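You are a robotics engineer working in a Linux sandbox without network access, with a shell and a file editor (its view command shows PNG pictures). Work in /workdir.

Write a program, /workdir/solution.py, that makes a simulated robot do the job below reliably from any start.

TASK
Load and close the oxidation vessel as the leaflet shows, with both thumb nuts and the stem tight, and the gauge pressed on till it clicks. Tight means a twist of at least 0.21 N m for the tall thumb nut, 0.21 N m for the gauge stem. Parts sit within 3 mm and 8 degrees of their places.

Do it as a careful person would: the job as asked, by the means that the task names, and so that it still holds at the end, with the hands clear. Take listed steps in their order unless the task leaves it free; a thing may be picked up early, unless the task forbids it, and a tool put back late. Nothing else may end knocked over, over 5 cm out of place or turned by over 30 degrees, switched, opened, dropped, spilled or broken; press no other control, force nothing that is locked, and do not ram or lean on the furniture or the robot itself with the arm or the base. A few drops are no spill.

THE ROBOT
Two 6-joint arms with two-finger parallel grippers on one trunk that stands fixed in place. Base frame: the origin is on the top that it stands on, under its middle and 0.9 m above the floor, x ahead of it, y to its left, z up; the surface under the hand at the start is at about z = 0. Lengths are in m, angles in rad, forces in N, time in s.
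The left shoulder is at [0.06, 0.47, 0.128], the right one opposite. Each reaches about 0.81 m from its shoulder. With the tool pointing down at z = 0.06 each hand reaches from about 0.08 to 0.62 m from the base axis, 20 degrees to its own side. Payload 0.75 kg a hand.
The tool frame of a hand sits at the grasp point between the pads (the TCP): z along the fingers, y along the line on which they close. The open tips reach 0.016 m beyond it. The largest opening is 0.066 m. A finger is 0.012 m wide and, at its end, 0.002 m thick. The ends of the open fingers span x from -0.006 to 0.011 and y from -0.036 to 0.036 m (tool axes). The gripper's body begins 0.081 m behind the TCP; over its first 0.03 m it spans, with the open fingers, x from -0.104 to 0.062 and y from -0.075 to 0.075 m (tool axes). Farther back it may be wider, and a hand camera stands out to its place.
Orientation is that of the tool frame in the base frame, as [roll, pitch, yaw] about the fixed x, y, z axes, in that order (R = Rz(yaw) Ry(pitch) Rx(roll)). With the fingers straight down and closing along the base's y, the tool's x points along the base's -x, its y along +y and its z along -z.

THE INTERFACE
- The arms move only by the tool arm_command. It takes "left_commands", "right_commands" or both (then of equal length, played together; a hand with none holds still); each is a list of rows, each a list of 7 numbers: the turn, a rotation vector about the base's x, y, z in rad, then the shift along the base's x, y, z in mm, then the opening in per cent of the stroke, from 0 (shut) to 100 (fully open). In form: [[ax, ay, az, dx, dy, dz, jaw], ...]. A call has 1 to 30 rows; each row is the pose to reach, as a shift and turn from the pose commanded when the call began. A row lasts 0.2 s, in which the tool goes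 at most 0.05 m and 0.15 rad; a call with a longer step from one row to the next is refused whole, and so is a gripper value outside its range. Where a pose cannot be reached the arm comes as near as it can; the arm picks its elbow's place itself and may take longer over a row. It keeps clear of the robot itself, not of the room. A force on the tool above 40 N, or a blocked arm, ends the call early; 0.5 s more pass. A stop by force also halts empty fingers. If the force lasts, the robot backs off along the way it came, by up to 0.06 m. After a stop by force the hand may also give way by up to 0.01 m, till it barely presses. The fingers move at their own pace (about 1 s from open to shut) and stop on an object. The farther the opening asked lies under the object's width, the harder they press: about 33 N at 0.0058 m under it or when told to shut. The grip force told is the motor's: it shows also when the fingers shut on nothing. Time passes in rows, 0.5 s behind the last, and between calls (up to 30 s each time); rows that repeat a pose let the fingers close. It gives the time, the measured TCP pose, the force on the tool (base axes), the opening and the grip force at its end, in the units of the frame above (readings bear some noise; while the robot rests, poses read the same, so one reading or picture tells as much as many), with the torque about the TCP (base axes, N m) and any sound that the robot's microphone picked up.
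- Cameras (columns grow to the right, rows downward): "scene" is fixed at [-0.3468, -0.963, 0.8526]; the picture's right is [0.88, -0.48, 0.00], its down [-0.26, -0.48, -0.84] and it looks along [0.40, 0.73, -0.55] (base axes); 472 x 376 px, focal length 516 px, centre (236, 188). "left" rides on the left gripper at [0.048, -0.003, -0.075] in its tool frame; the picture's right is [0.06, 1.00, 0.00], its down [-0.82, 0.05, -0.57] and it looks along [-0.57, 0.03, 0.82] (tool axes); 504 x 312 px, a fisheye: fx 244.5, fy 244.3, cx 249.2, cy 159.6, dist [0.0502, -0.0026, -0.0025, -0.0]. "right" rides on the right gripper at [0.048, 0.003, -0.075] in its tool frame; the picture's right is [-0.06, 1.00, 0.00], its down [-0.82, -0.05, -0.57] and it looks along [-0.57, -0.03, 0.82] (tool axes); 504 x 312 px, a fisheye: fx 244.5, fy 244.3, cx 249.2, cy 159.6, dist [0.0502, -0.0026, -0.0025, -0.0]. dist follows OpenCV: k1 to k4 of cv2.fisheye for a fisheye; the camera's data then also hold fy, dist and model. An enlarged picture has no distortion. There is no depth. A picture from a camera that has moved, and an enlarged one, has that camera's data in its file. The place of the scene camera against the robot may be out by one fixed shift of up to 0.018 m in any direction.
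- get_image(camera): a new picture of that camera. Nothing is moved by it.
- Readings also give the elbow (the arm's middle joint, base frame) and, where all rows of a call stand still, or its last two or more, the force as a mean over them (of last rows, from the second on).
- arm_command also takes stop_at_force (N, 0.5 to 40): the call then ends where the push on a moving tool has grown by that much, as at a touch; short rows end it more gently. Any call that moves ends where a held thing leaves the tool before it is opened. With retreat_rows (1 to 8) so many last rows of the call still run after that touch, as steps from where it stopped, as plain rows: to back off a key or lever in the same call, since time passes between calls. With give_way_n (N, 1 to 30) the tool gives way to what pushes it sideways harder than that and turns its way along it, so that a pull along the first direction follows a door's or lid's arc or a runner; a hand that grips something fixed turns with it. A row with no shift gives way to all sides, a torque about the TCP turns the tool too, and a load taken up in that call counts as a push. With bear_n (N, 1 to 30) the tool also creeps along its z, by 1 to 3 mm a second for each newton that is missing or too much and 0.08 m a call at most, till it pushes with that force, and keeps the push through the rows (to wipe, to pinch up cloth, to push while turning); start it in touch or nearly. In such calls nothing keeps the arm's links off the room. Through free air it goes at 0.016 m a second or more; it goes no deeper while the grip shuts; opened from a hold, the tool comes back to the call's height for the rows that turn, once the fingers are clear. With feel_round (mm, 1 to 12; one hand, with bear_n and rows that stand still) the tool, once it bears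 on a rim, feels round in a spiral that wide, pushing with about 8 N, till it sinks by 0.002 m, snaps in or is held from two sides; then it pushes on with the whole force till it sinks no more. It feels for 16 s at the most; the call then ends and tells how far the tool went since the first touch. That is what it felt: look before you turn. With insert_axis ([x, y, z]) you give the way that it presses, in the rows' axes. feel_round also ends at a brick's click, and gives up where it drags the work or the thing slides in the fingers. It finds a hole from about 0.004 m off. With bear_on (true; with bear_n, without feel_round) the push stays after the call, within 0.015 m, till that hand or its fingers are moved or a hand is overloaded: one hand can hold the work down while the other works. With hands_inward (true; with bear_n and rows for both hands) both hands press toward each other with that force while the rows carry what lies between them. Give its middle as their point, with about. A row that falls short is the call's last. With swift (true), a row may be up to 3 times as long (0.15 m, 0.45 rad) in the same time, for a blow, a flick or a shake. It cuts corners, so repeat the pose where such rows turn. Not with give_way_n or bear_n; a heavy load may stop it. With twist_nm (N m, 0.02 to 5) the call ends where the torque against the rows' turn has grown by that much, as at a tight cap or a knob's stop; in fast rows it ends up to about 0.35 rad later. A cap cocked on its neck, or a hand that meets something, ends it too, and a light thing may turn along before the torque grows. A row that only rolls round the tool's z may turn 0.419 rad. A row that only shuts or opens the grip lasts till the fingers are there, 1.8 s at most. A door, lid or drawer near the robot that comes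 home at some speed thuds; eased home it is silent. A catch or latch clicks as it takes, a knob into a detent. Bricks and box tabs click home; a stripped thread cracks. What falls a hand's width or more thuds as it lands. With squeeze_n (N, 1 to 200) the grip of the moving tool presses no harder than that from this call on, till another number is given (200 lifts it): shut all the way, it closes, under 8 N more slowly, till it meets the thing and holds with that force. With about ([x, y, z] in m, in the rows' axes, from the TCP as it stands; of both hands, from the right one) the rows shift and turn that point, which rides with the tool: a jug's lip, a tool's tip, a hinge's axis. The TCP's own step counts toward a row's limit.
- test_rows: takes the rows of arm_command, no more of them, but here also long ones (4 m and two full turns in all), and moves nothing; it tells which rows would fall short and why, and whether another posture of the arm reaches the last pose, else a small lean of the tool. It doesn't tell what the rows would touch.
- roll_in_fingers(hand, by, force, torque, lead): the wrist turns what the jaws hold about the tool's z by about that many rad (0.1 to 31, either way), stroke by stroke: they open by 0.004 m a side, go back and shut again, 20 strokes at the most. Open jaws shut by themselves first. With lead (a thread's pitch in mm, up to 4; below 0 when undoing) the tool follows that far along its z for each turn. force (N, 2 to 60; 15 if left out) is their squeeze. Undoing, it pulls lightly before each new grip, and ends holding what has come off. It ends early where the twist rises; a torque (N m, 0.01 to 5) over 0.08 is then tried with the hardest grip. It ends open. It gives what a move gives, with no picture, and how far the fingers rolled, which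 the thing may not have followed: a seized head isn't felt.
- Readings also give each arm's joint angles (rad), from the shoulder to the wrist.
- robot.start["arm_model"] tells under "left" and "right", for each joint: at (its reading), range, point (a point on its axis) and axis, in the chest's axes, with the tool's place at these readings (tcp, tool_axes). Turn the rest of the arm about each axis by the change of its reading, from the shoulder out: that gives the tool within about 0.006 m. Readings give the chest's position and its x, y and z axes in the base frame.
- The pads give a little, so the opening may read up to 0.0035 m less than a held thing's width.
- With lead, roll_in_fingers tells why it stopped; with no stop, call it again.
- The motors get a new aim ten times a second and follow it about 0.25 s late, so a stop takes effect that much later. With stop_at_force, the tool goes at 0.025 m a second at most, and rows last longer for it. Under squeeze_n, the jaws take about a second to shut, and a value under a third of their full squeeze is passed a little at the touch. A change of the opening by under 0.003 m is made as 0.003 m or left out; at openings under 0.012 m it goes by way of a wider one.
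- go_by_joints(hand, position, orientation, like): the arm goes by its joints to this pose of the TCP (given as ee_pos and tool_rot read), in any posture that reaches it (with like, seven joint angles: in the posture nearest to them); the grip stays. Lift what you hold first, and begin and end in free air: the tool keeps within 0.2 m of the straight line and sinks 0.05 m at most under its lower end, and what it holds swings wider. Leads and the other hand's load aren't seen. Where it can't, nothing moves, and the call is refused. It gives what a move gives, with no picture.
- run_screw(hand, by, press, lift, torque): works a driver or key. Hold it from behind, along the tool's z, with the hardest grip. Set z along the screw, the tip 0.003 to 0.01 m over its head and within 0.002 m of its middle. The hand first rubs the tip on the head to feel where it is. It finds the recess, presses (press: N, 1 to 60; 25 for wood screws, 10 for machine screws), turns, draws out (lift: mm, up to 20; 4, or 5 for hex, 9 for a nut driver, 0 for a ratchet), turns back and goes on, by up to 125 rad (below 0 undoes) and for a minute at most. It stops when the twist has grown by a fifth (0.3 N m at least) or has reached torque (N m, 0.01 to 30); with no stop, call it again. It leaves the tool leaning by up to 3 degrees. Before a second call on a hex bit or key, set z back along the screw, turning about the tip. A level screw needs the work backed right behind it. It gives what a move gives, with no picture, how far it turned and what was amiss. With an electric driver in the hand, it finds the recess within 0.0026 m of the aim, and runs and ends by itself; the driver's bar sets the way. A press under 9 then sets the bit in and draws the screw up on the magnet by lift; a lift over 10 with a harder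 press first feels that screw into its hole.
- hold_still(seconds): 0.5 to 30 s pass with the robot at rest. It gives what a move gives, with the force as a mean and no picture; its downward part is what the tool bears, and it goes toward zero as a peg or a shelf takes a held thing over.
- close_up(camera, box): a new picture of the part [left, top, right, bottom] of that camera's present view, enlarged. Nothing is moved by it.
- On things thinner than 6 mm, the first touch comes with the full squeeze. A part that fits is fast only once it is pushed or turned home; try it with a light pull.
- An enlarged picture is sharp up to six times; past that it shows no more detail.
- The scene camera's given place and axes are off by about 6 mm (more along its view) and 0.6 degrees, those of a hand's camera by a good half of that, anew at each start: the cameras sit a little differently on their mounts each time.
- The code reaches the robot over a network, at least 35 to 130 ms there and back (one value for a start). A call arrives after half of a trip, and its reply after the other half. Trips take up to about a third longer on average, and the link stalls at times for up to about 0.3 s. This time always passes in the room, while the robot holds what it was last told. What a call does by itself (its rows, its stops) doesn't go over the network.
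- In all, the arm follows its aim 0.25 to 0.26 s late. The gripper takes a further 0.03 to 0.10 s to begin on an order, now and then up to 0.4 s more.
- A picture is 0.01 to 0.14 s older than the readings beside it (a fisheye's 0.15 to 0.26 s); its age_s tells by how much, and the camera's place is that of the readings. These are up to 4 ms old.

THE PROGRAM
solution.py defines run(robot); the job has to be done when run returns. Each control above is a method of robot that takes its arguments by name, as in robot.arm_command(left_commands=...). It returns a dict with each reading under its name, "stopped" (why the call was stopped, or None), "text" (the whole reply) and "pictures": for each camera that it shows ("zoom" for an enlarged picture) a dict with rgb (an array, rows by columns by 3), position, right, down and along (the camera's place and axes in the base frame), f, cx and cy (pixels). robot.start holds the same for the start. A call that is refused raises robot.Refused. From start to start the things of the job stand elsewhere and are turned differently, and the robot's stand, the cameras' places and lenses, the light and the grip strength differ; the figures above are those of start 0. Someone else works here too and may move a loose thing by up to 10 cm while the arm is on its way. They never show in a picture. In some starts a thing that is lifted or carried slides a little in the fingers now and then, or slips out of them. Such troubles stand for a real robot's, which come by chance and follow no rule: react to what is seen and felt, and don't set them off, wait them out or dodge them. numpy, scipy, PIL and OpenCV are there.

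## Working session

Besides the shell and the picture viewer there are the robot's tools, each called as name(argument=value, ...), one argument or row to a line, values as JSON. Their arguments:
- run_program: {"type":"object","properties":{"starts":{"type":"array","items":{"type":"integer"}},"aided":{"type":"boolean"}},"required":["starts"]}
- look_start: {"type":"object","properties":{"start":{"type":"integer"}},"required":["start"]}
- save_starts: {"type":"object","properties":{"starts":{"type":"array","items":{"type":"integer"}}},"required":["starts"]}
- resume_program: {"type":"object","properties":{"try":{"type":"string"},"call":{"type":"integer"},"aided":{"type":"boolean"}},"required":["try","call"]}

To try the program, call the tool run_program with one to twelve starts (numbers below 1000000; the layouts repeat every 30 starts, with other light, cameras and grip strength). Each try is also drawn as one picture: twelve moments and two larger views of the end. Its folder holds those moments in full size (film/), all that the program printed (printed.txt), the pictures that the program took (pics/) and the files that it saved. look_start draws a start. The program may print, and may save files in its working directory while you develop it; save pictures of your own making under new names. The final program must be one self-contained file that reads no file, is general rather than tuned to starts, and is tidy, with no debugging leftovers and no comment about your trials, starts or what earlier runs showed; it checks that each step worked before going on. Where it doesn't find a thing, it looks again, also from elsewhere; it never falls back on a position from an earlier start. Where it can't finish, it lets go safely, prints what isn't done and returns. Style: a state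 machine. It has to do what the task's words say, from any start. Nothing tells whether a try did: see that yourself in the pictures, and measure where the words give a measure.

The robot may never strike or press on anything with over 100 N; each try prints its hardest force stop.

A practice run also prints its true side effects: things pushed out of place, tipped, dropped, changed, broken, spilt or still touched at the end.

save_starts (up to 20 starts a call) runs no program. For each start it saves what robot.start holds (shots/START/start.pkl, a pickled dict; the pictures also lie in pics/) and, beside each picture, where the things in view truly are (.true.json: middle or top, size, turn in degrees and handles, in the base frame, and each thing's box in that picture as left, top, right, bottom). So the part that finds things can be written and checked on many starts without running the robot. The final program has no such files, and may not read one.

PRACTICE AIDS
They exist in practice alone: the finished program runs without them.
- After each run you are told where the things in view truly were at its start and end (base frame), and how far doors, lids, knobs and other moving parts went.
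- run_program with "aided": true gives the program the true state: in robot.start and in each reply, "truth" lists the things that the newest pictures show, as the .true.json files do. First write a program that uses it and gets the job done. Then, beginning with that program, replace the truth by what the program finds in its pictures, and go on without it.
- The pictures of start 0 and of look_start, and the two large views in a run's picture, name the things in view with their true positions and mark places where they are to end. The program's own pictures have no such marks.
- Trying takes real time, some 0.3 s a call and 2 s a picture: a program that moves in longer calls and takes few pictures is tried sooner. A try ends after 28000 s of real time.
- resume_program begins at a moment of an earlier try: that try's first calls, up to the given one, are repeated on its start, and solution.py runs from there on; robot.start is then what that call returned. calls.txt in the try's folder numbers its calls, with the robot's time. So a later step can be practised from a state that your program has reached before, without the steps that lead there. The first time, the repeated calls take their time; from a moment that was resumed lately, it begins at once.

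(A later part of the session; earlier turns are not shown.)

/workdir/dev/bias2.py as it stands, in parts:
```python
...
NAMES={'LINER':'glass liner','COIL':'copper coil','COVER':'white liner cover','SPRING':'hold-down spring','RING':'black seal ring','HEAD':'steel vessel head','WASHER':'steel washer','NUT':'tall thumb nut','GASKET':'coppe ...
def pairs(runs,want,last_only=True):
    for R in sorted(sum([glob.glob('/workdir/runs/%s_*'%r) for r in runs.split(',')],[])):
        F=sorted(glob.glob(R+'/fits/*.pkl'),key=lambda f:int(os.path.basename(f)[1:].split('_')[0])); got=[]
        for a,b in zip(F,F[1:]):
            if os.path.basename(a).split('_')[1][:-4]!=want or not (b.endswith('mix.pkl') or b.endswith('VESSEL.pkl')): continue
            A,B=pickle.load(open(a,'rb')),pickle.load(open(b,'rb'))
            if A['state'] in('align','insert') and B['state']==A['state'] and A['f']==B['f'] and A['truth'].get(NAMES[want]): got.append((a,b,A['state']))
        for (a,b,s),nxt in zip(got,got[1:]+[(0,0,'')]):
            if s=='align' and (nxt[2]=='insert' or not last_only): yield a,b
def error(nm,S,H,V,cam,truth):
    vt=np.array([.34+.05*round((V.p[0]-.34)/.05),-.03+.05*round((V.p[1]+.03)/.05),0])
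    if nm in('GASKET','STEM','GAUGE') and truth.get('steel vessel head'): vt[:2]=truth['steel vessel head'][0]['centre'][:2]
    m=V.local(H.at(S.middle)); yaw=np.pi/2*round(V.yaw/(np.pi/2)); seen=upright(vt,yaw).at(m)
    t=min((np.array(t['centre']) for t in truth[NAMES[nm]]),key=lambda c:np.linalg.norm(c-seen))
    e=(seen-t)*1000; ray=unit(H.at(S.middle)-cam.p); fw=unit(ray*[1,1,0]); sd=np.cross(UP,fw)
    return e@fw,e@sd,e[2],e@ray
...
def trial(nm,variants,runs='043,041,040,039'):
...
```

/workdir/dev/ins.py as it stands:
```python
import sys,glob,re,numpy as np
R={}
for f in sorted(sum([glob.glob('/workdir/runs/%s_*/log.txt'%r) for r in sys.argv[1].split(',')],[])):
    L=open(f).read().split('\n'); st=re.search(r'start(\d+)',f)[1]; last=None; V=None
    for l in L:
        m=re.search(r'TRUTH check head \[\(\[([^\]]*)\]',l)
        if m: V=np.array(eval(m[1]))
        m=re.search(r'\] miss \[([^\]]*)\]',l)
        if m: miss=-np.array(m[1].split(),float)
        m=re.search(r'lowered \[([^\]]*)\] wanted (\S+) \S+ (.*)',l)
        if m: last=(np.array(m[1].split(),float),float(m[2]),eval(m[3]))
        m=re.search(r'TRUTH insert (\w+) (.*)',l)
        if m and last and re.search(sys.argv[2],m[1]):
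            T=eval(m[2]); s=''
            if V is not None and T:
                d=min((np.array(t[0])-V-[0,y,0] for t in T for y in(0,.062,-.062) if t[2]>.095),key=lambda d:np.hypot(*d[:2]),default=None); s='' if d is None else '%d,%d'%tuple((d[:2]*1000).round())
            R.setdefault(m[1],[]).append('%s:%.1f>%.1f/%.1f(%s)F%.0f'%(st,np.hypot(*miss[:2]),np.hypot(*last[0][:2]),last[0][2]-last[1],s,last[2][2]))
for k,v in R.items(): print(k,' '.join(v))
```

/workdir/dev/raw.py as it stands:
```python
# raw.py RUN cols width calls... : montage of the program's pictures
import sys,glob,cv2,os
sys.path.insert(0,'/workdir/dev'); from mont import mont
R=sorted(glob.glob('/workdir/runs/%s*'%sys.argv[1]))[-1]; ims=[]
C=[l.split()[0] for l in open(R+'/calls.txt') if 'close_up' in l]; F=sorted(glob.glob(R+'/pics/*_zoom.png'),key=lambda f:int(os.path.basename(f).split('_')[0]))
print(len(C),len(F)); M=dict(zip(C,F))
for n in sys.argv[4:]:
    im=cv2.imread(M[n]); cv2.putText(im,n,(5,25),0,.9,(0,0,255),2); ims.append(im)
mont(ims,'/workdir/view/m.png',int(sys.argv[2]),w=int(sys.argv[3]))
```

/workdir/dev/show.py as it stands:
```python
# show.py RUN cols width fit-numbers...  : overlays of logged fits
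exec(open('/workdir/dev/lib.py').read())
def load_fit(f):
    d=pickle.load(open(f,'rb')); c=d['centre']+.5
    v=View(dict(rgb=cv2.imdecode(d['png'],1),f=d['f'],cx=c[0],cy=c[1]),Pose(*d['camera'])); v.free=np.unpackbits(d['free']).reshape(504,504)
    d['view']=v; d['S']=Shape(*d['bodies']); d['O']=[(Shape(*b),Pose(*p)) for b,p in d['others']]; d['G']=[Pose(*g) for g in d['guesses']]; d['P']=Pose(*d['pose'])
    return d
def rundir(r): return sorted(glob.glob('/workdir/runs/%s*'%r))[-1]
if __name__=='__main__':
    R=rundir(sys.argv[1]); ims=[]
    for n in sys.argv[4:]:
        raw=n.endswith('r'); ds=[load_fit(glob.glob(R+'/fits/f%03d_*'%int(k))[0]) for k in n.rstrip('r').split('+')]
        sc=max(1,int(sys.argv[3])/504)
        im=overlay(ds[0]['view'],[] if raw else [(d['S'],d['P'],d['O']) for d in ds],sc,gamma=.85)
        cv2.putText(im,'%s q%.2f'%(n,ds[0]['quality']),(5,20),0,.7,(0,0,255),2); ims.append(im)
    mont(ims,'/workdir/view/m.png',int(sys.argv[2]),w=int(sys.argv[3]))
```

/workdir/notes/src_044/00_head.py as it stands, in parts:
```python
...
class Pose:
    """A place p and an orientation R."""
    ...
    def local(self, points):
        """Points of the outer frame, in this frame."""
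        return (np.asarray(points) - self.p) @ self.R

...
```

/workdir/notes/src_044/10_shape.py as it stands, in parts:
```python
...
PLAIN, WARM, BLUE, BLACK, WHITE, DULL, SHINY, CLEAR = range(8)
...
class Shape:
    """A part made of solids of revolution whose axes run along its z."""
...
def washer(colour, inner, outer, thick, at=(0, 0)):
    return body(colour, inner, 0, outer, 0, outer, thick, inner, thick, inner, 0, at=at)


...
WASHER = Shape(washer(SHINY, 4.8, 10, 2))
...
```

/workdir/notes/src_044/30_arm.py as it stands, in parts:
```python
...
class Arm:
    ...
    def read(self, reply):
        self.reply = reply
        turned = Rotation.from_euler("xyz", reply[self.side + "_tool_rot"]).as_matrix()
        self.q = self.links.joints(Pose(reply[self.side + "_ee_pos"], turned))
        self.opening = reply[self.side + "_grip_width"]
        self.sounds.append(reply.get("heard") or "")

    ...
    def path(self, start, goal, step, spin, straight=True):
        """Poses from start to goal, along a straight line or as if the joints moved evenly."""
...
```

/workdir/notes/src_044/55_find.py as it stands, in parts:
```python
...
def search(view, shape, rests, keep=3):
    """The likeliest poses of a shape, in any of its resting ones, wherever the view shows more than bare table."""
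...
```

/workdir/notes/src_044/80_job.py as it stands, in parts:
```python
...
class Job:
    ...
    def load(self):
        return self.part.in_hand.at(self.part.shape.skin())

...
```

View /workdir/view/m.png

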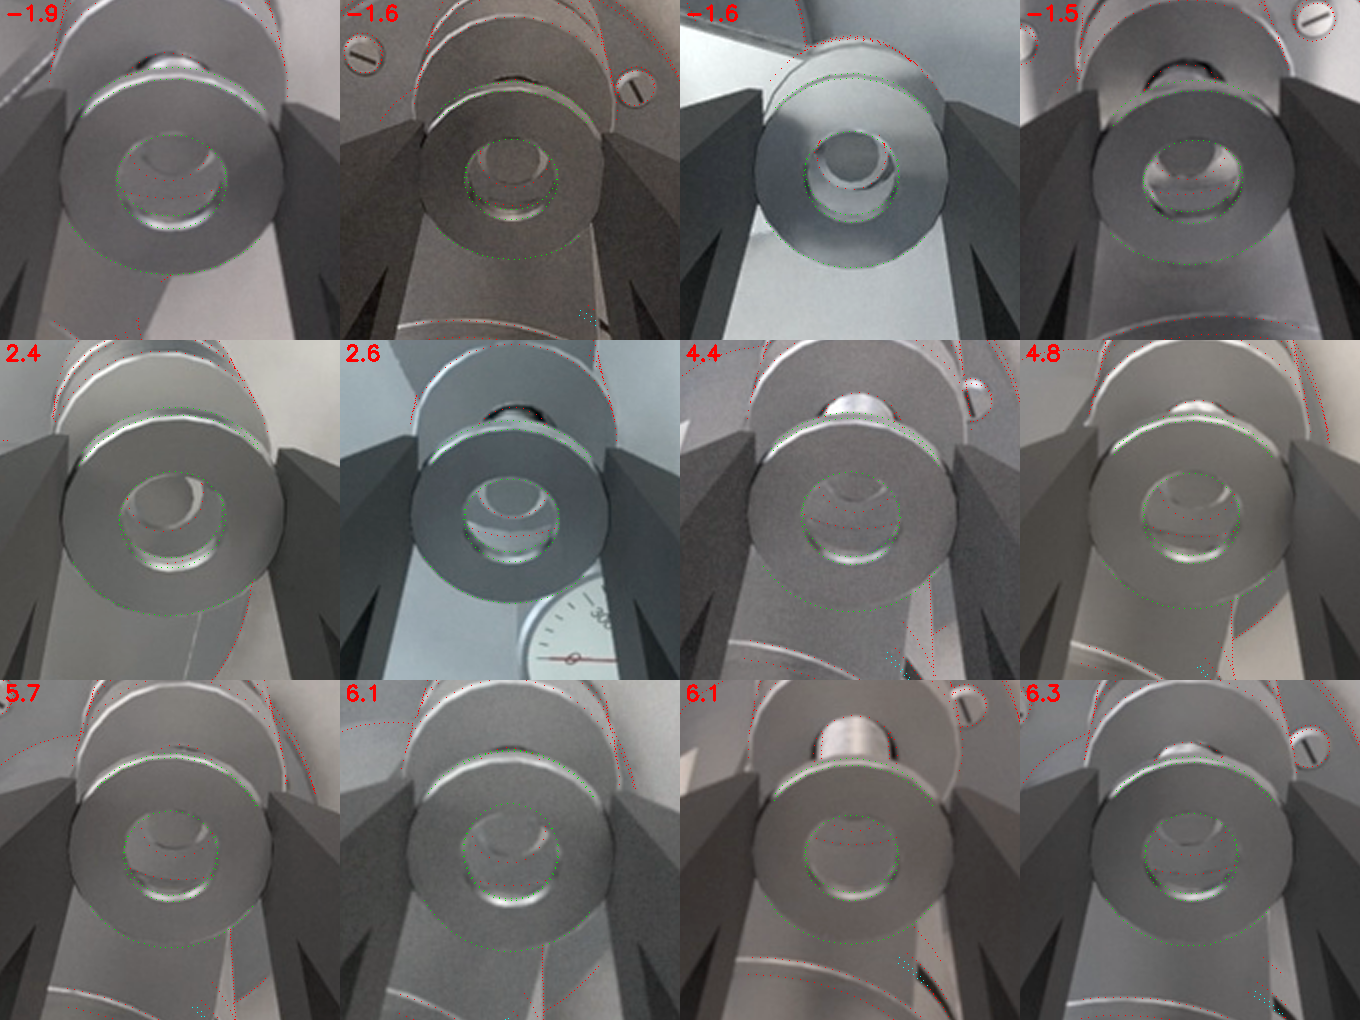

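```bash
cd /workdir && export OMP_NUM_THREADS=1 OPENBLAS_NUM_THREADS=1; cat > /tmp/b3.py <<'EOF'
exec(open('/workdir/dev/bias2.py').read())
for run,n in (('043_start117',175),('039_start86',156),('041_start103',177),('039_start71',189),('039_start84',210),('043_start121',175)):
    print(run); F=sorted(glob.glob('/workdir/runs/%s/fits/*WASHER.pkl'%run)); 
    for f in F:
        k=int(os.path.basename(f)[1:4])
        if n-14<=k<=n+8:
            d=pickle.load(open(f,'rb'))
            if d['state'] in('lift','align','insert'):
                c=Pose(*d['camera']); P=Pose(*d['pose']); g=Pose(*d['guesses'][0])
                print('  ',k,d['state'],'wild' if len(d['guesses'])>1 else '    ','q %.2f'%d['quality'],'dist %.1f'%(1000*np.linalg.norm(P.p-c.p)),'guess %.1f'%(1000*np.linalg.norm(g.p-c.p)),(c.local(P.p)*1000).round(1),'lean %.1f'%np.degrees(P.lean))
EOF
python3 /tmp/b3.py
```

```text
043_start117
   163 lift      q 0.58 dist 103.6 guess 103.4 [ -2.7 -10.  103. ] lean 0.5
   164 lift wild q 0.56 dist 101.5 guess 103.4 [ -2.7  -9.7 101. ] lean 3.5
   165 align      q 0.51 dist 103.9 guess 103.6 [ -2.9  -9.9 103.4] lean 0.4
   166 align wild q 0.55 dist 109.8 guess 103.6 [ -3.1 -10.  109.3] lean 8.6
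   168 align      q 0.48 dist 103.8 guess 103.9 [ -2.7  -9.8 103.3] lean 0.4
   169 align wild q 0.56 dist 109.3 guess 103.9 [ -3.  -10.  108.8] lean 8.5
   171 align      q 0.50 dist 104.0 guess 103.8 [ -2.8  -9.9 103.5] lean 0.6
   172 align wild q 0.53 dist 109.2 guess 103.8 [ -3.   -9.9 108.8] lean 8.3
   174 align      q 0.46 dist 104.0 guess 104.0 [ -2.8  -9.9 103.5] lean 0.2
   175 align wild q 0.51 dist 106.5 guess 104.0 [ -3.   -9.9 106. ] lean 10.0
   177 insert      q 0.65 dist 104.0 guess 104.0 [ -2.7 -10.  103.5] lean 0.5
039_start86
   150 lift      q 0.61 dist 100.9 guess 101.4 [  0.1 -13.3 100.1] lean 2.6
   151 lift wild q 0.63 dist 100.1 guess 101.4 [  0.1 -13.2  99.2] lean 3.6
   152 align      q 0.53 dist 101.1 guess 100.9 [  0.4 -13.3 100.2] lean 0.4
   153 align wild q 0.58 dist 106.7 guess 100.9 [  0.2 -13.6 105.8] lean 9.8
   155 align      q 0.52 dist 101.1 guess 101.1 [  0.5 -13.2 100.3] lean 0.3
   156 align wild q 0.54 dist 105.9 guess 101.1 [  0.2 -13.5 105.1] lean 8.1
   158 insert      q 0.59 dist 101.2 guess 101.1 [  0.3 -13.1 100.3] lean 0.2
   159 insert wild q 0.63 dist 102.0 guess 101.1 [  0.3 -13.2 101.2] lean 1.4
041_start103
   168 lift      q 0.61 dist 94.6 guess 94.1 [ -1.1 -16.3  93.2] lean 1.1
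   169 lift wild q 0.63 dist 92.6 guess 94.1 [ -0.9 -16.   91.3] lean 3.7
   170 align      q 0.55 dist 94.5 guess 94.6 [ -0.9 -16.2  93.1] lean 0.3
   171 align wild q 0.59 dist 93.1 guess 94.6 [ -0.9 -16.   91.7] lean 2.3
   173 align      q 0.54 dist 94.3 guess 94.5 [ -0.9 -16.1  92.9] lean 0.4
   174 align wild q 0.57 dist 96.8 guess 94.5 [ -0.9 -16.4  95.5] lean 5.2
   176 align      q 0.52 dist 94.4 guess 94.3 [ -0.8 -16.1  93. ] lean 0.3
   177 align wild q 0.57 dist 98.8 guess 94.3 [ -0.9 -16.6  97.4] lean 9.2
   179 insert      q 0.61 dist 94.4 guess 94.4 [ -0.9 -16.1  93. ] lean 0.2
   180 insert wild q 0.66 dist 94.3 guess 94.4 [ -0.9 -16.4  92.9] lean 3.8
039_start71
   180 lift      q 0.55 dist 98.4 guess 97.8 [ -3.9 -16.1  96.9] lean 1.5
   181 lift wild q 0.59 dist 95.8 guess 97.8 [ -3.6 -15.8  94.4] lean 4.7
   182 align      q 0.49 dist 98.7 guess 98.4 [ -3.7 -16.2  97.3] lean 0.9
   183 align wild q 0.55 dist 102.1 guess 98.4 [ -3.9 -16.4 100.7] lean 8.8
   185 align      q 0.47 dist 98.7 guess 98.7 [ -3.6 -16.2  97.3] lean 0.9
   186 align wild q 0.50 dist 98.2 guess 98.7 [ -3.6 -16.2  96.8] lean 2.3
   188 align      q 0.48 dist 98.7 guess 98.7 [ -3.6 -16.2  97.3] lean 0.2
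   189 align wild q 0.51 dist 103.3 guess 98.7 [ -3.9 -17.  101.9] lean 25.8
   191 insert      q 0.61 dist 98.9 guess 98.7 [ -3.6 -16.3  97.4] lean 0.6
   192 insert wild q 0.65 dist 98.3 guess 98.7 [ -3.6 -16.3  96.9] lean 2.1
039_start84
   197 align      q 0.45 dist 102.9 guess 103.0 [ -0.7 -12.  102.1] lean 0.5
   198 align wild q 0.48 dist 108.0 guess 103.0 [ -0.8 -12.2 107.3] lean 8.1
   200 align      q 0.51 dist 103.0 guess 102.9 [ -0.8 -12.2 102.2] lean 0.4
   201 align wild q 0.53 dist 102.5 guess 102.9 [ -0.8 -12.2 101.8] lean 1.9
   203 align      q 0.51 dist 102.9 guess 103.0 [ -0.7 -12.1 102.2] lean 0.6
   204 align wild q 0.52 dist 102.4 guess 103.0 [ -0.7 -12.1 101.6] lean 1.4
   206 align      q 0.45 dist 102.8 guess 102.9 [ -0.8 -12.1 102.1] lean 0.2
   207 align wild q 0.48 dist 107.8 guess 102.9 [ -0.9 -12.2 107.2] lean 8.8
   209 align      q 0.47 dist 102.6 guess 102.8 [ -0.7 -12.  101.9] lean 0.4
   210 align wild q 0.53 dist 108.2 guess 102.8 [ -0.9 -12.2 107.5] lean 9.1
   212 insert      q 0.29 dist 102.8 guess 102.6 [ -0.8 -10.8 102.2] lean 0.3
   213 insert wild q 0.53 dist 103.0 guess 102.6 [ -0.8 -12.3 102.3] lean 16.1
043_start121
   169 lift      q 0.56 dist 103.2 guess 102.5 [  0.2 -13.3 102.3] lean 0.2
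   170 lift wild q 0.61 dist 101.5 guess 102.5 [  0.2 -13.  100.7] lean 3.6
   171 align      q 0.54 dist 103.5 guess 103.2 [  0.3 -13.2 102.6] lean 0.4
   172 align wild q 0.57 dist 102.3 guess 103.2 [  0.3 -13.1 101.5] lean 3.0
   174 align      q 0.48 dist 103.6 guess 103.5 [  0.3 -13.1 102.7] lean 0.1
   175 align wild q 0.52 dist 108.6 guess 103.5 [  0.1 -13.4 107.7] lean 8.5
   177 insert      q 0.64 dist 103.7 guess 103.6 [  0.2 -13.2 102.9] lean 0.3
```

```bash
cd /workdir && export OMP_NUM_THREADS=1 OPENBLAS_NUM_THREADS=1; python3 - <<'EOF'
s=open('dev/bias2.py').read()
s=s.replace("for a,b in zip(F,F[1:]):","for z,a,b in zip(F,F[1:],F[2:]):")
s=s.replace("got.append((a,b,A['state']))","got.append((z if len(A['guesses'])>1 and want!='HEAD' and A['quality']<1.25*pickle.load(open(z,'rb'))['quality'] else a,b,A['state']))")
open('dev/bias2.py','w').write(s)
EOF
cat > /tmp/b1.py <<'EOF'
exec(open('/workdir/dev/bias2.py').read())
if sys.argv[1]=='g':
    for nm in NAMES:
        v=[]
        for a,b in pairs('043,041,040,039',nm):
            A,B=pickle.load(open(a,'rb')),pickle.load(open(b,'rb')); v.append((*error(nm,globals()[nm],Pose(*A['pose']),Pose(*B['pose']),Pose(*A['camera']),A['truth']),A['quality'],B['quality']))
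        v=np.array(v); print('%-7s n %d fw %.2f sd %.2f z %.2f ray %.2f q %.2f %.2f | std'%(nm,len(v),*v.mean(0)),v.std(0)[:4].round(2),'range',v[:,3].min().round(1),v[:,3].max().round(1))
    trial('GASKET',{(i,o,t):Shape(washer(WARM,i,o,t)) for i,o,t in[(5.4,12,2),(5.6,11.8,1.5),(5.6,11.85,1.4),(5.65,11.8,1.5),(5.6,11.75,1.5)]})
else: trial('WASHER',{(i,o,t):Shape(washer(SHINY,i,o,t)) for i in(4.8,4.95) for o in (9.7,9.85,10) for t in(2,2.3)})
EOF
python3 /tmp/b1.py g > /tmp/g.txt & python3 /tmp/b1.py w > /tmp/w.txt; wait; cat /tmp/g.txt /tmp/w.txt
```

```text
LINER   n 48 fw 0.40 sd -0.08 z -1.47 ray 1.46 q 0.48 0.55 | std [0.45 0.37 0.84 0.8 ] range -0.2 3.1
COIL    n 48 fw 0.95 sd -0.08 z -0.93 ray 1.27 q 0.68 0.49 | std [0.72 0.48 1.32 1.21] range -1.8 4.1
COVER   n 48 fw 0.66 sd 0.06 z 0.42 ray 0.01 q 0.69 0.50 | std [0.75 0.5  1.08 1.18] range -4.6 2.6
SPRING  n 48 fw 1.01 sd 0.23 z -1.65 ray 1.93 q 0.58 0.48 | std [1.31 0.92 1.75 2.  ] range -3.0 7.5
RING    n 48 fw 0.40 sd -0.11 z -1.36 ray 1.38 q 0.62 0.53 | std [0.57 0.57 0.75 0.78] range -0.9 4.4
HEAD    n 50 fw 0.16 sd 0.05 z 0.75 ray -0.49 q 0.63 0.57 | std [0.9  0.76 0.77 0.94] range -2.5 1.5
WASHER  n 103 fw 0.46 sd 0.07 z -0.65 ray 0.81 q 0.68 0.61 | std [0.67 0.51 0.92 0.93] range -1.4 5.0
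NUT     n 92 fw 0.82 sd -0.15 z -1.55 ray 1.75 q 0.48 0.59 | std [0.71 0.64 1.02 1.12] range -1.6 4.3
GASKET  n 59 fw 1.11 sd -0.01 z -1.51 ray 1.90 q 0.59 0.58 | std [0.7  0.43 0.47 0.66] range -0.1 4.0
STEM    n 45 fw -0.01 sd -0.33 z 0.24 ray -0.20 q 0.62 0.56 | std [0.39 0.42 0.47 0.44] range -1.3 1.0
GAUGE   n 51 fw 0.07 sd 0.18 z 1.25 ray -0.97 q 0.75 0.64 | std [0.57 0.63 0.79 0.76] range -4.1 0.8
GASKET  (5.4, 12, 2)           n 59 fw 1.09 sd -0.02 z -1.49 ray 1.87 q 0.591 dist 99 | std [0.73 0.43 0.48 0.69]
GASKET  (5.6, 11.8, 1.5)       n 59 fw 0.45 sd -0.03 z -0.44 ray 0.62 q 0.734 dist 97 | std [0.58 0.43 0.53 0.69]
GASKET  (5.6, 11.85, 1.4)      n 59 fw 0.51 sd -0.02 z -0.55 ray 0.75 q 0.748 dist 97 | std [0.56 0.42 0.5  0.64]
GASKET  (5.65, 11.8, 1.5)      n 59 fw 0.50 sd -0.02 z -0.49 ray 0.69 q 0.738 dist 97 | std [0.58 0.43 0.54 0.69]
GASKET  (5.6, 11.75, 1.5)      n 59 fw 0.37 sd -0.03 z -0.29 ray 0.46 q 0.727 dist 97 | std [0.57 0.42 0.58 0.73]
WASHER  (4.8, 9.7, 2)          n 103 fw 0.07 sd 0.06 z -0.05 ray 0.08 q 0.663 dist 96 | std [0.68 0.52 0.9  0.94]
WASHER  (4.8, 9.7, 2.3)        n 103 fw 0.01 sd 0.06 z -0.05 ray 0.05 q 0.701 dist 96 | std [0.68 0.52 0.87 0.9 ]
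WASHER  (4.8, 9.85, 2)         n 103 fw 0.25 sd 0.07 z -0.32 ray 0.41 q 0.688 dist 97 | std [0.68 0.51 0.91 0.94]
WASHER  (4.8, 9.85, 2.3)       n 103 fw 0.24 sd 0.07 z -0.37 ray 0.45 q 0.706 dist 97 | std [0.67 0.51 0.87 0.9 ]
WASHER  (4.8, 10, 2)           n 103 fw 0.46 sd 0.08 z -0.65 ray 0.81 q 0.683 dist 97 | std [0.67 0.51 0.9  0.92]
WASHER  (4.8, 10, 2.3)         n 103 fw 0.48 sd 0.08 z -0.71 ray 0.87 q 0.682 dist 97 | std [0.67 0.51 0.86 0.88]
WASHER  (4.95, 9.7, 2)         n 103 fw 0.14 sd 0.06 z -0.24 ray 0.28 q 0.615 dist 97 | std [0.65 0.52 0.86 0.89]
WASHER  (4.95, 9.7, 2.3)       n 103 fw 0.08 sd 0.06 z -0.22 ray 0.24 q 0.670 dist 97 | std [0.67 0.51 0.86 0.89]
WASHER  (4.95, 9.85, 2)        n 103 fw 0.32 sd 0.06 z -0.49 ray 0.60 q 0.675 dist 97 | std [0.66 0.52 0.9  0.92]
WASHER  (4.95, 9.85, 2.3)      n 103 fw 0.32 sd 0.06 z -0.55 ray 0.64 q 0.714 dist 97 | std [0.66 0.51 0.87 0.88]
WASHER  (4.95, 10, 2)          n 103 fw 0.52 sd 0.06 z -0.77 ray 0.94 q 0.697 dist 97 | std [0.66 0.51 0.91 0.92]
WASHER  (4.95, 10, 2.3)        n 103 fw 0.56 sd 0.06 z -0.89 ray 1.07 q 0.714 dist 97 | std [0.66 0.51 0.88 0.89]
```

```bash
cd /workdir && python3 dev/ins.py 043,041,040,039 gauge; for f in $(grep -l "gauge does not go in" runs/04[0-3]_*/log.txt runs/039_*/log.txt); do echo == $f; grep -E "lowered|TROUBLE|TRUTH insert|\] miss |PLAN|held" $f | awk '{a[NR]=$0} /gauge does not/{if(!f)f=NR} END{for(i=f-6;i<=NR&&i<f+14;i++)print a[i]}' | cut -c1-170; done
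```

```text
gauge 59:0.3>0.4/2.6(1,0)F5 60:0.2>1.1/1.9(0,-1)F13 63:0.6>0.3/2.0(0,-1)F5 66:0.4>0.3/2.1(0,0)F5 67:0.3>0.1/2.2(1,0)F4 71:0.4>0.4/1.5(0,-1)F3 75:0.5>0.1/2.0(0,0)F12 80:0.3>0.4/2.1(0,-1)F4 84:0.4>0.1/1.9(0,0)F4 86:0.1>0.4/2.0(0,0)F5 100:0.5>0.3/1.8(0,-1)F4 101:0.4>0.4/1.8(0,0)F5 90:0.3>1.8/3.9(0,0)F12 91:0.5>0.9/2.2(0,-1)F6 92:0.4>0.5/1.9(0,1)F5 93:0.3>0.2/1.9(0,0)F3 94:0.1>0.2/2.0(0,0)F4 95:0.1>0.2/1.9(0,0)F8 96:0.2>0.3/2.0(0,0)F4 97:0.3>0.7/2.8(1,0)F7 98:0.2>1.0/1.2(0,0)F3 99:0.2>0.5/1.8(0,0)F6 102:0.5>0.3/1.7(1,0)F9 103:0.6>0.4/1.9(1,0)F2 104:0.5>0.4/2.0(0,1)F5 105:0.4>0.6/1.8(0,-1)F18 106:0.0>0.1/2.8(0,0)F6 107:0.3>0.1/2.3(0,0)F9 108:0.6>0.3/1.9(1,0)F6 109:0.6>0.4/2.1(0,0)F8 110:0.5>0.0/1.9(0,0)F4 111:0.3>0.4/2.1(0,0)F4 112:0.4>0.3/2.1(1,0)F4 114:0.5>0.1/1.9(0,-1)F4 115:0.4>0.5/2.1(0,-1)F5 116:0.1>0.3/2.1(0,0)F4 117:0.6>0.3/1.8(0,0)F3 118:0.6>0.4/2.0(0,0)F4 119:0.2>0.3/2.1(0,0)F4 120:0.6>1.0/2.8(0,0)F6 121:0.6>0.1/2.0(0,0)F4 122:0.6>1.5/2.9(0,-1)F9 123:0.3>0.2/2.2(0,0)F5 124:0.2>0.1/1.9(-1,0)F4 143:0.6>0.2/2.2(1,0)F7
== runs/040_start90/log.txt
[850 1623] held 0.0502 [ 3.92 -0.3   8.08] [ 0.17 -0.39 -0.31]
[852 1628] miss [ 1.19 -2.98 -9.51] [-0.56  0.19 -0.  ]
[855 1634] miss [-0.71  0.42  0.17] [ 0.06  0.18 -0.  ]
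[859 1644] miss [0.01 0.36 0.41] [0.11 0.03 0.  ]
[861 1646] lowered [ 0.63 -1.1  10.76] wanted 0.0 1.3408 [-0.9, 1.3, 8.9]
[863 1648] lowered [ 0.61 -1.08 10.47] wanted 0.0 3.2748 [-3.0, -2.7, 17.6]
[863 1648] TROUBLE insert the gauge does not go in [([0.24, -0.031, 0.212], 3, 0.19, 138.0)]
[867 1661] miss [ 0.86 -1.12 -9.61] [ 0.09 -0.13  0.  ]
[870 1668] miss [-0.28 -0.29  0.45] [-0.08 -0.14  0.  ]
[872 1670] lowered [ 0.94 -0.71 11.78] wanted 0.0 1.8451 [2.0, 1.0, 10.3]
[872 1670] TROUBLE insert the gauge does not go in [([0.24, -0.031, 0.212], 2, 0.192, -117.0)]
[875 1676] miss [  1.14  -3.05 -11.65] [-0.13  0.01 -0.  ]
[877 1679] miss [-0.24 -0.21 -0.35] [0.25 0.21 0.  ]
[879 1682] lowered [ 0.44 -1.74  5.46] wanted 0.0 1.003 [0.4, 3.1, 1.8]
[881 1684] lowered [ 0.58 -1.72  3.89] wanted 0.0 1.73 [1.7, 1.4, 12.1]
[881 1684] TRUTH insert gauge [([0.24, -0.031, 0.205], 2, 0.184, -87.0)]
[885 1689] PLAN 0.71 right (0, 38.5, 0) tilt -15 [ 1.15  1.12  1.01  0.08  1.44 -0.41] None
== runs/040_start97/log.txt
[769 1517] PLAN 0.50 right (52, 29, 6) tilt -45 [ 2.16  1.3   2.26 -0.9   1.08  2.48] None
[779 1532] held 0.0509 [3.13 0.03 9.66] [-0.89 -0.22  2.14]
[782 1542] miss [ 1.59 -1.3  -3.37] [-0.2   0.02  0.  ]
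[784 1545] miss [-0.23  0.97 -0.75] [-0.46 -0.04  0.  ]
[786 1549] miss [ 0.17 -0.31  1.68] [ 0.41 -0.19  0.  ]
[788 1551] lowered [-0.12  0.33 11.9 ] wanted 0.0 1.1552 [-0.6, -0.2, 9.6]
[788 1551] TROUBLE insert the gauge does not go in [([0.339, 0.072, 0.213], 4, 0.19, 143.0)]
[791 1558] miss [ 2.1  -4.89 -4.93] [-0.86  0.65 -0.  ]
[793 1561] miss [ 0.43  0.78 -0.39] [ 0.08  0.24 -0.  ]
[798 1573] miss [0.7  0.04 2.51] [0.33 0.01 0.  ]
[800 1576] miss [ 0.18 -0.21  1.35] [0.18 0.01 0.  ]
[802 1578] lowered [-0.23 -0.02  9.8 ] wanted 0.0 1.2834 [-1.1, 4.4, 6.0]
[804 1580] lowered [0.25 0.61 2.8 ] wanted 0.0 0.8722 [-1.5, 1.7, 7.4]
[804 1580] TRUTH insert gauge [([0.34, 0.07, 0.205], 2, 0.184, 83.0)]
[809 1592] PLAN 0.65 left (0, 38.5, 0) tilt -15 [-0.92  1.09  0.97 -0.09  1.44  0.17] None
== runs/041_start108/log.txt
[682 1265] PLAN 0.51 right (52, 29, 6) tilt -45 [ 0.59  1.33  2.31  0.83  1.07 -2.44] None
[693 1283] held 0.0502 [ 4.71 -0.23  9.85] [-0.39 -0.25 -0.93]
[696 1292] miss [-0.59 -0.69 -2.69] [ 0.67 -0.08  0.  ]
[700 1301] miss [ 0.11  0.21 -2.78] [-0.13 -0.08  0.  ]
[702 1303] lowered [ 0.19 -0.2   9.94] wanted 0.0 2.1361 [0.8, 4.0, 5.2]
[704 1304] lowered [ 0.11 -0.14  9.94] wanted 0.0 1.2319 [-2.3, -1.3, 12.0]
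[704 1304] TROUBLE insert the gauge does not go in [([0.291, 0.121, 0.212], 2, 0.192, 3.0)]
[707 1310] miss [ 1.47 -3.16 -9.02] [-5.79  0.21 -0.  ]
[709 1314] miss [-0.42  0.67 -2.88] [-0.29  0.14 -0.  ]
[711 1318] miss [-0.14  0.63 -1.73] [ 0.12 -0.12 -0.  ]
[713 1320] lowered [0.18 0.28 1.95] wanted 0.0 0.6016 [1.0, 2.2, 6.5]
[713 1320] TRUTH insert gauge [([0.291, 0.12, 0.205], 1, 0.185, 34.0)]
[718 1331] PLAN 0.80 left (0, 38.5, 0) tilt 0 [-1.02  1.17  1.09  0.06  1.66  2.39] None
== runs/043_start122/log.txt
[685 1299] held 0.0508 [ 2.96 -0.25  9.62] [-0.27 -0.46 -0.07]
[688 1308] miss [-1.57  0.16 -7.48] [0.55 0.05 0.  ]
[690 1312] miss [ 0.59 -0.37 -1.25] [-0.28 -0.74  0.  ]
[693 1318] miss [ 0.11 -0.16  0.51] [ 0.09 -0.11  0.  ]
[695 1321] lowered [ 1.68 -1.72  5.33] wanted 0.0 1.0357 [1.1, 4.9, 5.2]
[697 1323] lowered [ 1.61 -1.65  5.28] wanted 0.0 1.9069 [-0.3, 1.5, 10.3]
[697 1323] TROUBLE insert the gauge does not go in [([0.291, 0.02, 0.205], 2, 0.184, -103.0)]
[701 1336] miss [-0.05 -2.72 -7.  ] [ 0.29 -0.25 -0.  ]
[705 1347] miss [ 0.65 -0.69 -0.66] [-0.16 -0.07  0.  ]
[708 1354] miss [-0.56  0.1  -0.75] [-0.14 -0.06  0.  ]
[710 1357] lowered [ 1.27 -0.96  3.16] wanted 0.0 0.9279 [3.8, 6.9, 5.0]
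[712 1359] lowered [ 1.28 -0.82  2.91] wanted 0.0 1.7436 [2.5, 4.0, 8.8]
[712 1359] TRUTH insert gauge [([0.291, 0.019, 0.205], 2, 0.184, -27.0)]
[717 1369] PLAN 0.58 left (0, 38.5, 0) tilt -15 [-1.11  1.02  0.87  0.03  1.45 -0.06] None
== runs/039_start60/log.txt
[784 1458] held 0.0502 [ 3.99 -0.24  9.6 ] [ 0.67 -0.44 -0.15]
[786 1463] miss [ 3.07 -3.23 -9.8 ] [-0.38 -0.45  0.  ]
[790 1473] miss [0.34 0.82 0.29] [ 0.14 -0.18  0.  ]
[795 1485] miss [0.1  0.02 0.46] [ 0.19  0.16 -0.  ]
[797 1488] lowered [ 0.7  -0.44 11.13] wanted 0.0 1.7646 [-0.7, 2.4, 9.5]
[799 1490] lowered [ 1.07 -1.12 11.52] wanted 0.0 3.288 [-3.6, -3.1, 18.5]
[799 1490] TROUBLE insert the gauge does not go in [([0.24, -0.031, 0.212], 3, 0.191, 138.0)]
[803 1503] miss [ 1.12 -1.63 -7.22] [ 0.07 -0.47  0.  ]
[807 1513] miss [-0.25  0.75  3.59] [1.71 0.73 0.  ]
[811 1523] miss [0.01 0.15 0.62] [ 0.2  -0.27  0.  ]
[813 1526] lowered [ 0.47 -0.96 10.29] wanted 0.0 1.2908 [1.5, 1.5, 9.1]
[815 1529] lowered [ 0.47 -0.99  1.93] wanted 0.0 1.8002 [0.1, -1.9, 13.1]
[815 1529] TRUTH insert gauge [([0.24, -0.031, 0.204], 2, 0.183, -117.0)]
```

```bash
cd /workdir && export OMP_NUM_THREADS=1 OPENBLAS_NUM_THREADS=1; R=runs/044_start134; awk '$4=="close_up" && $2>1215 && $2<1620 {printf "%s(%d) ",$1,$2}' $R/calls.txt; echo; python3 dev/raw.py 044_start134 9 170 $(awk '$4=="close_up" && $2>1215 && $2<1620 {print $1}' $R/calls.txt)
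```

```text
646(1223) 650(1233) 652(1237) 654(1239) 657(1247) 660(1254) 665(1266) 667(1268) 671(1279) 675(1289) 677(1293) 679(1295) 683(1300) 686(1312) 688(1315) 690(1317) 693(1321) 695(1326) 703(1347) 705(1350) 707(1352) 714(1361) 716(1363) 718(1368) 721(1379) 723(1382) 725(1384) 728(1387) 731(1395) 739(1412) 743(1421) 745(1424) 747(1427) 749(1428) 752(1431) 755(1444) 759(1454) 764(1466) 769(1478) 771(1481) 796(1533) 800(1545) 804(1555) 806(1559) 848(1611) 851(1618) 
260 260
```

View /workdir/view/m.png

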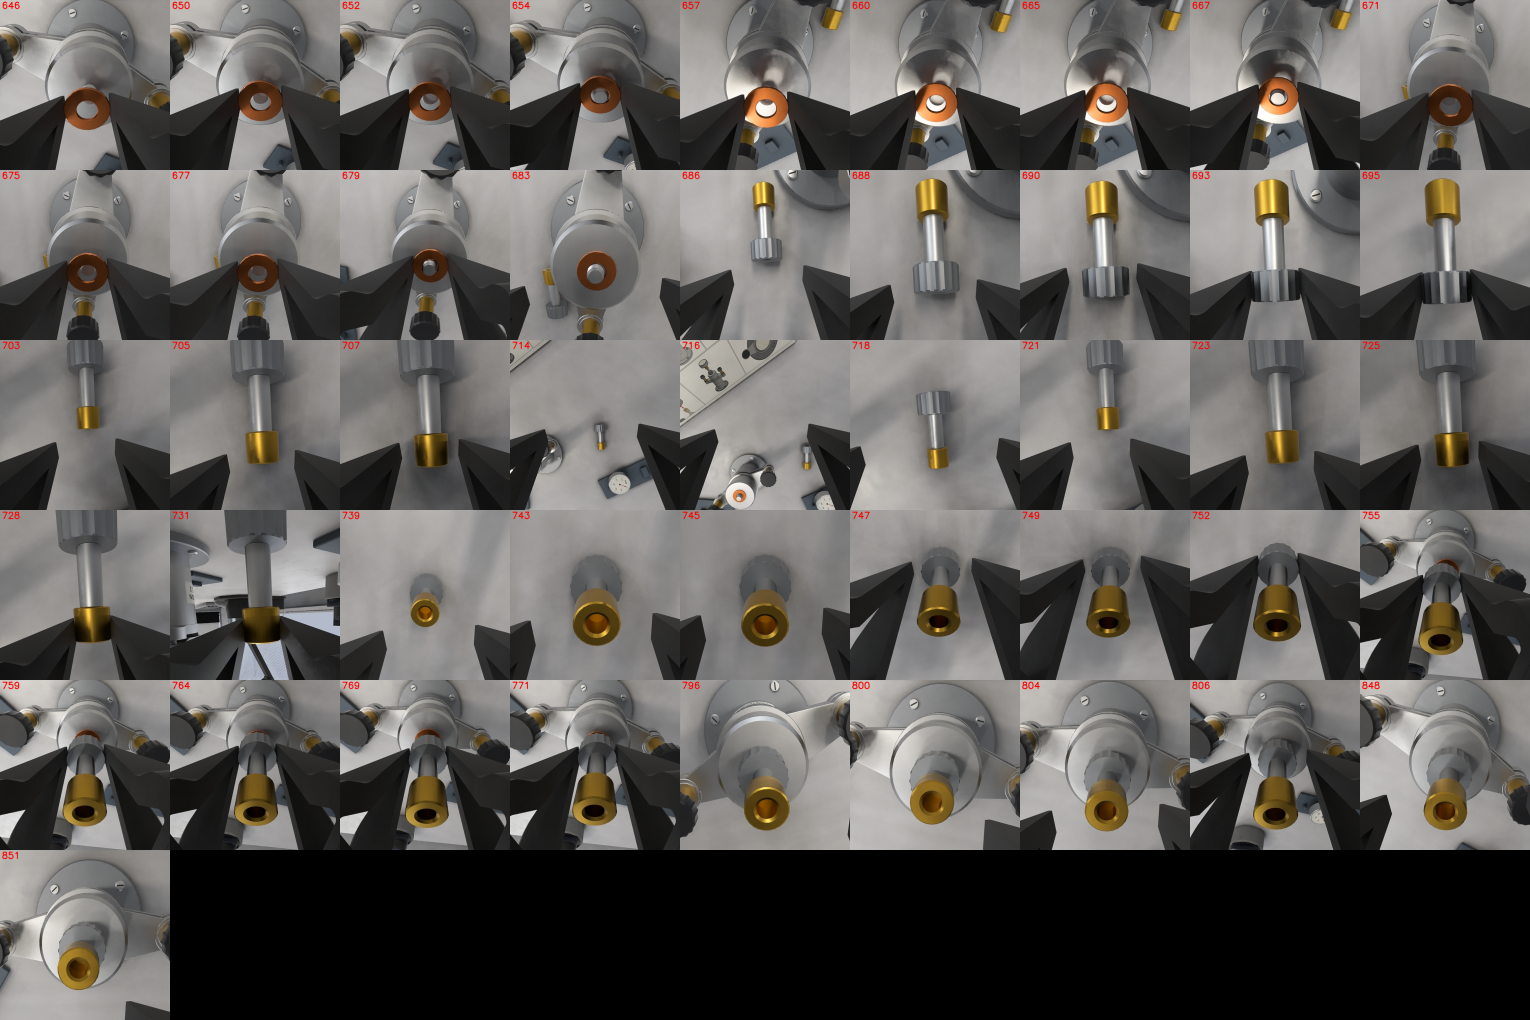

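```bash
cd /workdir && R=runs/044_start134; awk '$1>=771 {printf "%s:%s%s ",$1,$2,($4=="close_up"?"P":"")}' $R/calls.txt; echo; python3 dev/raw.py 044_start134 6 250 $(awk '$4=="close_up" && $1>=806 && $1<905 {print $1}' $R/calls.txt)
```

```text
771:1481.4P 772:1486.8 773:1487.9 774:1491.3 775:1492.1 776:1493.4 777:1497.4 778:1498.5 779:1501.8 780:1502.7 781:1504.1 782:1509.0 783:1510.0 784:1513.2 785:1514.1 786:1515.3 787:1518.5 788:1519.6 789:1522.8 790:1523.7 791:1524.9 792:1528.9 793:1530.0 794:1532.0 795:1533.1 796:1533.2P 797:1536.4 798:1543.1 799:1545.7 800:1545.8P 801:1550.1 802:1553.0 803:1555.8 804:1555.9P 805:1559.3 806:1559.4P 807:1561.2 808:1562.3 809:1563.3 810:1564.4 811:1565.4 812:1566.4 813:1567.5 814:1568.5 815:1569.6 816:1570.6 817:1571.6 818:1572.8 819:1573.8 820:1574.9 821:1575.9 822:1576.9 823:1578.0 824:1579.0 825:1580.2 826:1581.3 827:1582.3 828:1583.3 829:1584.4 830:1585.5 831:1586.6 832:1587.6 833:1588.6 834:1589.7 835:1590.7 836:1591.9 837:1593.0 838:1594.2 839:1595.3 840:1596.4 841:1597.4 842:1601.0 843:1601.8 844:1607.4 845:1608.7 846:1610.3 847:1611.5 848:1611.7P 849:1614.7 850:1618.2 851:1618.3P 852:1622.8 853:1625.6 854:1628.5 855:1628.6P 856:1632.1 857:1632.2P 858:1634.2 859:1634.3P 860:1636.1 861:1636.2P 862:1637.9 863:1639.0 864:1640.1 865:1641.1 866:1642.2 867:1643.2 868:1645.2 869:1646.3 870:1646.4P 871:1649.8 872:1653.5 873:1653.6P 874:1657.8 875:1660.7 876:1663.5 877:1663.6P 878:1667.0 879:1667.2P 880:1669.1 881:1669.3P 882:1671.3 883:1672.4 884:1673.4 885:1674.4 886:1675.5 887:1676.5 888:1678.6 889:1679.6 890:1679.7P 891:1682.8 892:1687.2 893:1687.3P 894:1690.6 895:1690.7P 896:1692.3 897:1692.4P 898:1694.2 899:1695.7 900:1695.8P 901:1702.8 902:1704.3 903:1704.4P 904:1707.8 905:1710.7 906:1713.5 907:1713.7P 908:1717.2 909:1720.0 910:1722.9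 911:1725.7 912:1725.8P 913:1729.3 914:1729.5P 915:1731.6 916:1731.7P 917:1733.7 918:1735.1 919:1735.9 920:1736.1P 921:1739.2 922:1741.8 923:1742.0P 924:1746.0 925:1746.1P 926:1748.2 927:1748.3P 928:1749.8 929:1750.0P 930:1751.5 931:1751.7P 932:1755.2 933:1758.3 934:1759.3 935:1760.9 936:1762.4 937:1762.5P 938:1764.7 939:1768.9 
260 260
```

View /workdir/view/m.png

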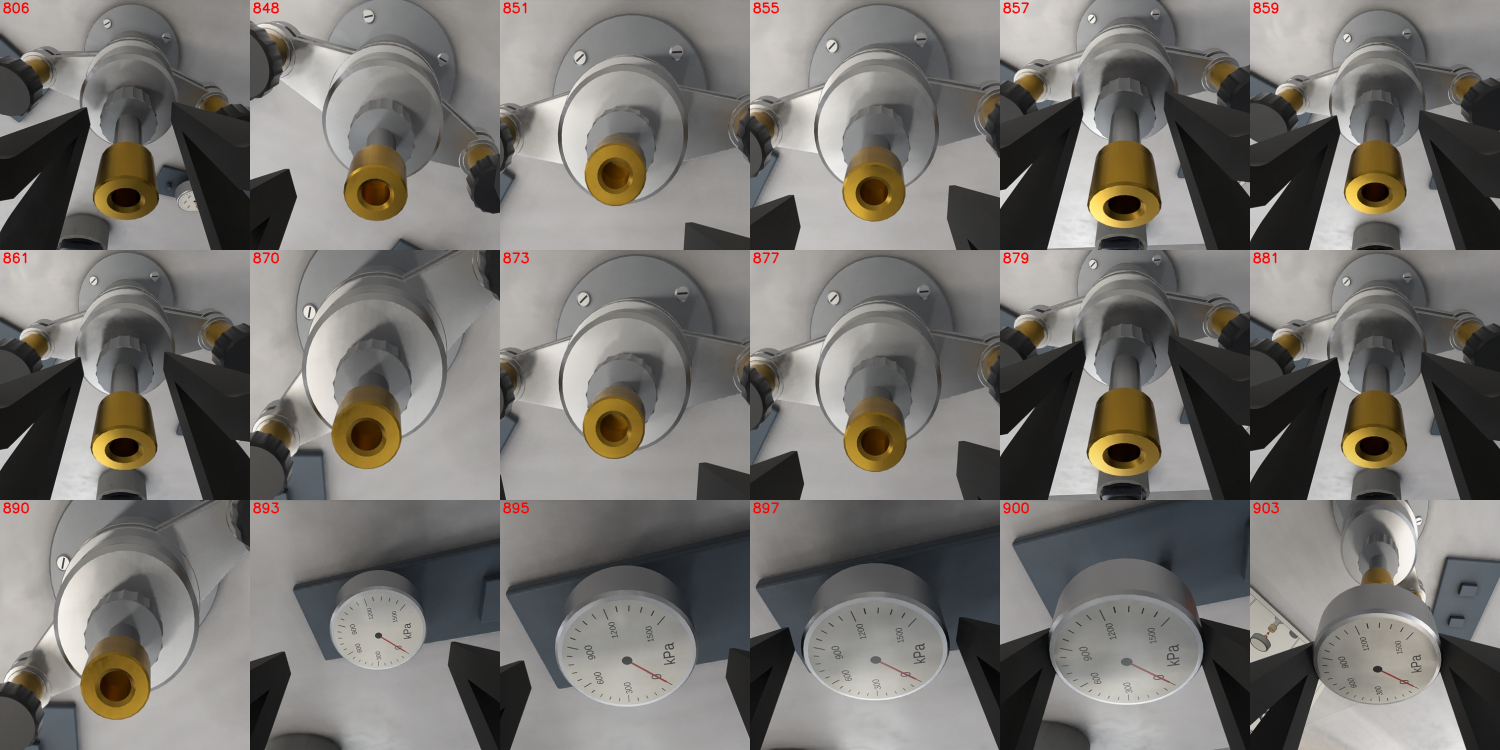

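```bash
cd /workdir && cat > dev/drift.py <<'EOF'
import sys,glob,re,numpy as np
out={}
for f in sorted(sum([glob.glob('/workdir/runs/%s_*/log.txt'%r) for r in sys.argv[1].split(',')],[])):
    L=open(f).read(); m=re.search(r'TRUTH check head \[\(\[([^\]]*)\]',L)
    if not m: continue
    V=np.array(eval(m[1]))
    for m in re.finditer(r'\] miss \[([^\]]*)\][^\n]*\n[^\n]*STATE insert (\w+) (\w+)\n(?:[^\n]*f\d+_[^\n]*\n|[^\n]*NOTE[^\n]*\n)*[^\n]*lowered \[([^\]]*)\] wanted (\S+) (\S+)',L):
        a=-np.array(m[1].split(),float); b=np.array(m[4].split(),float); s=1 if m[3]=='left' else -1
        sh=np.array([.06,.47 if s>0 else -.47,0]); r=(V-sh)*[1,1,0]; r/=np.linalg.norm(r); t=np.cross([0,0,1],r)
        out.setdefault(m[2],[]).append(((b-a)@r,(b-a)@t,a@r,a@t,b[2]-float(m[5]),s))
for k,v in out.items():
    v=np.array(v); print('%-7s n %3d drift rad %.2f±%.2f tan %.2f±%.2f | start rad %.2f±%.2f tan %.2f±%.2f | dz %.1f'%(k,len(v),*[x for i in range(4) for x in(np.median(v[:,i]),v[:,i].std())],np.median(v[:,4])),'| L %.2f %.2f R %.2f %.2f'%(*np.median(v[v[:,5]>0,:2],0),*np.median(v[v[:,5]<0,:2],0)),'corr %.2f %.2f'%(np.corrcoef(v[:,0],v[:,2])[0,1],np.corrcoef(v[:,1],v[:,3])[0,1]))
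EOF
python3 dev/drift.py 043,041,040,039 2>/dev/null
```

```text
liner   n  46 drift rad 0.19±0.80 tan -0.00±0.58 | start rad -0.02±0.51 tan -0.07±0.42 | dz -0.1 | L 0.28 0.01 R -0.49 -0.20 corr -0.41 -0.65
coil    n  46 drift rad 0.43±0.77 tan -0.25±0.63 | start rad -0.04±0.32 tan -0.11±0.33 | dz 0.1 | L 0.45 -0.21 R -0.64 -0.51 corr -0.14 -0.13
cover   n  46 drift rad 0.46±0.70 tan -0.14±0.55 | start rad 0.08±0.55 tan -0.04±0.38 | dz 0.7 | L 0.45 -0.14 R 0.86 0.02 corr -0.29 -0.12
spring  n  46 drift rad 0.27±0.95 tan -0.34±0.90 | start rad -0.08±0.45 tan -0.02±0.36 | dz -1.0 | L 0.38 -0.35 R 0.14 0.03 corr -0.10 -0.23
ring    n  46 drift rad 0.18±0.53 tan -0.22±0.34 | start rad -0.12±0.31 tan -0.09±0.29 | dz 0.2 | L 0.21 -0.21 R -0.37 -0.32 corr 0.13 0.06
head    n  50 drift rad -0.21±0.48 tan -0.32±0.42 | start rad 0.02±0.32 tan -0.04±0.33 | dz 0.5 | L -0.10 -0.35 R -0.24 -0.29 corr -0.41 -0.39
washer  n 103 drift rad 0.11±1.02 tan -0.26±0.72 | start rad -0.12±0.32 tan -0.03±0.38 | dz 0.8 | L 0.11 -0.27 R 0.13 -0.21 corr 0.03 -0.29
nut     n  92 drift rad -0.15±0.67 tan 0.20±0.63 | start rad 0.11±0.38 tan 0.12±0.36 | dz -1.7 | L -0.43 0.14 R 0.05 0.24 corr -0.33 -0.59
gasket  n  59 drift rad 0.21±0.49 tan -0.29±0.42 | start rad 0.01±0.28 tan 0.04±0.28 | dz 1.2 | L 0.35 -0.26 R 0.19 -0.30 corr -0.23 -0.35
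stem    n  45 drift rad -0.23±0.33 tan 0.25±0.30 | start rad 0.09±0.34 tan -0.01±0.28 | dz 0.2 | L -0.12 0.26 R -0.35 0.19 corr -0.95 -0.94
gauge   n  51 drift rad 0.05±0.45 tan -0.19±0.47 | start rad -0.04±0.26 tan 0.00±0.30 | dz 2.1 | L -0.00 -0.22 R 0.05 -0.19 corr -0.44 -0.27
```

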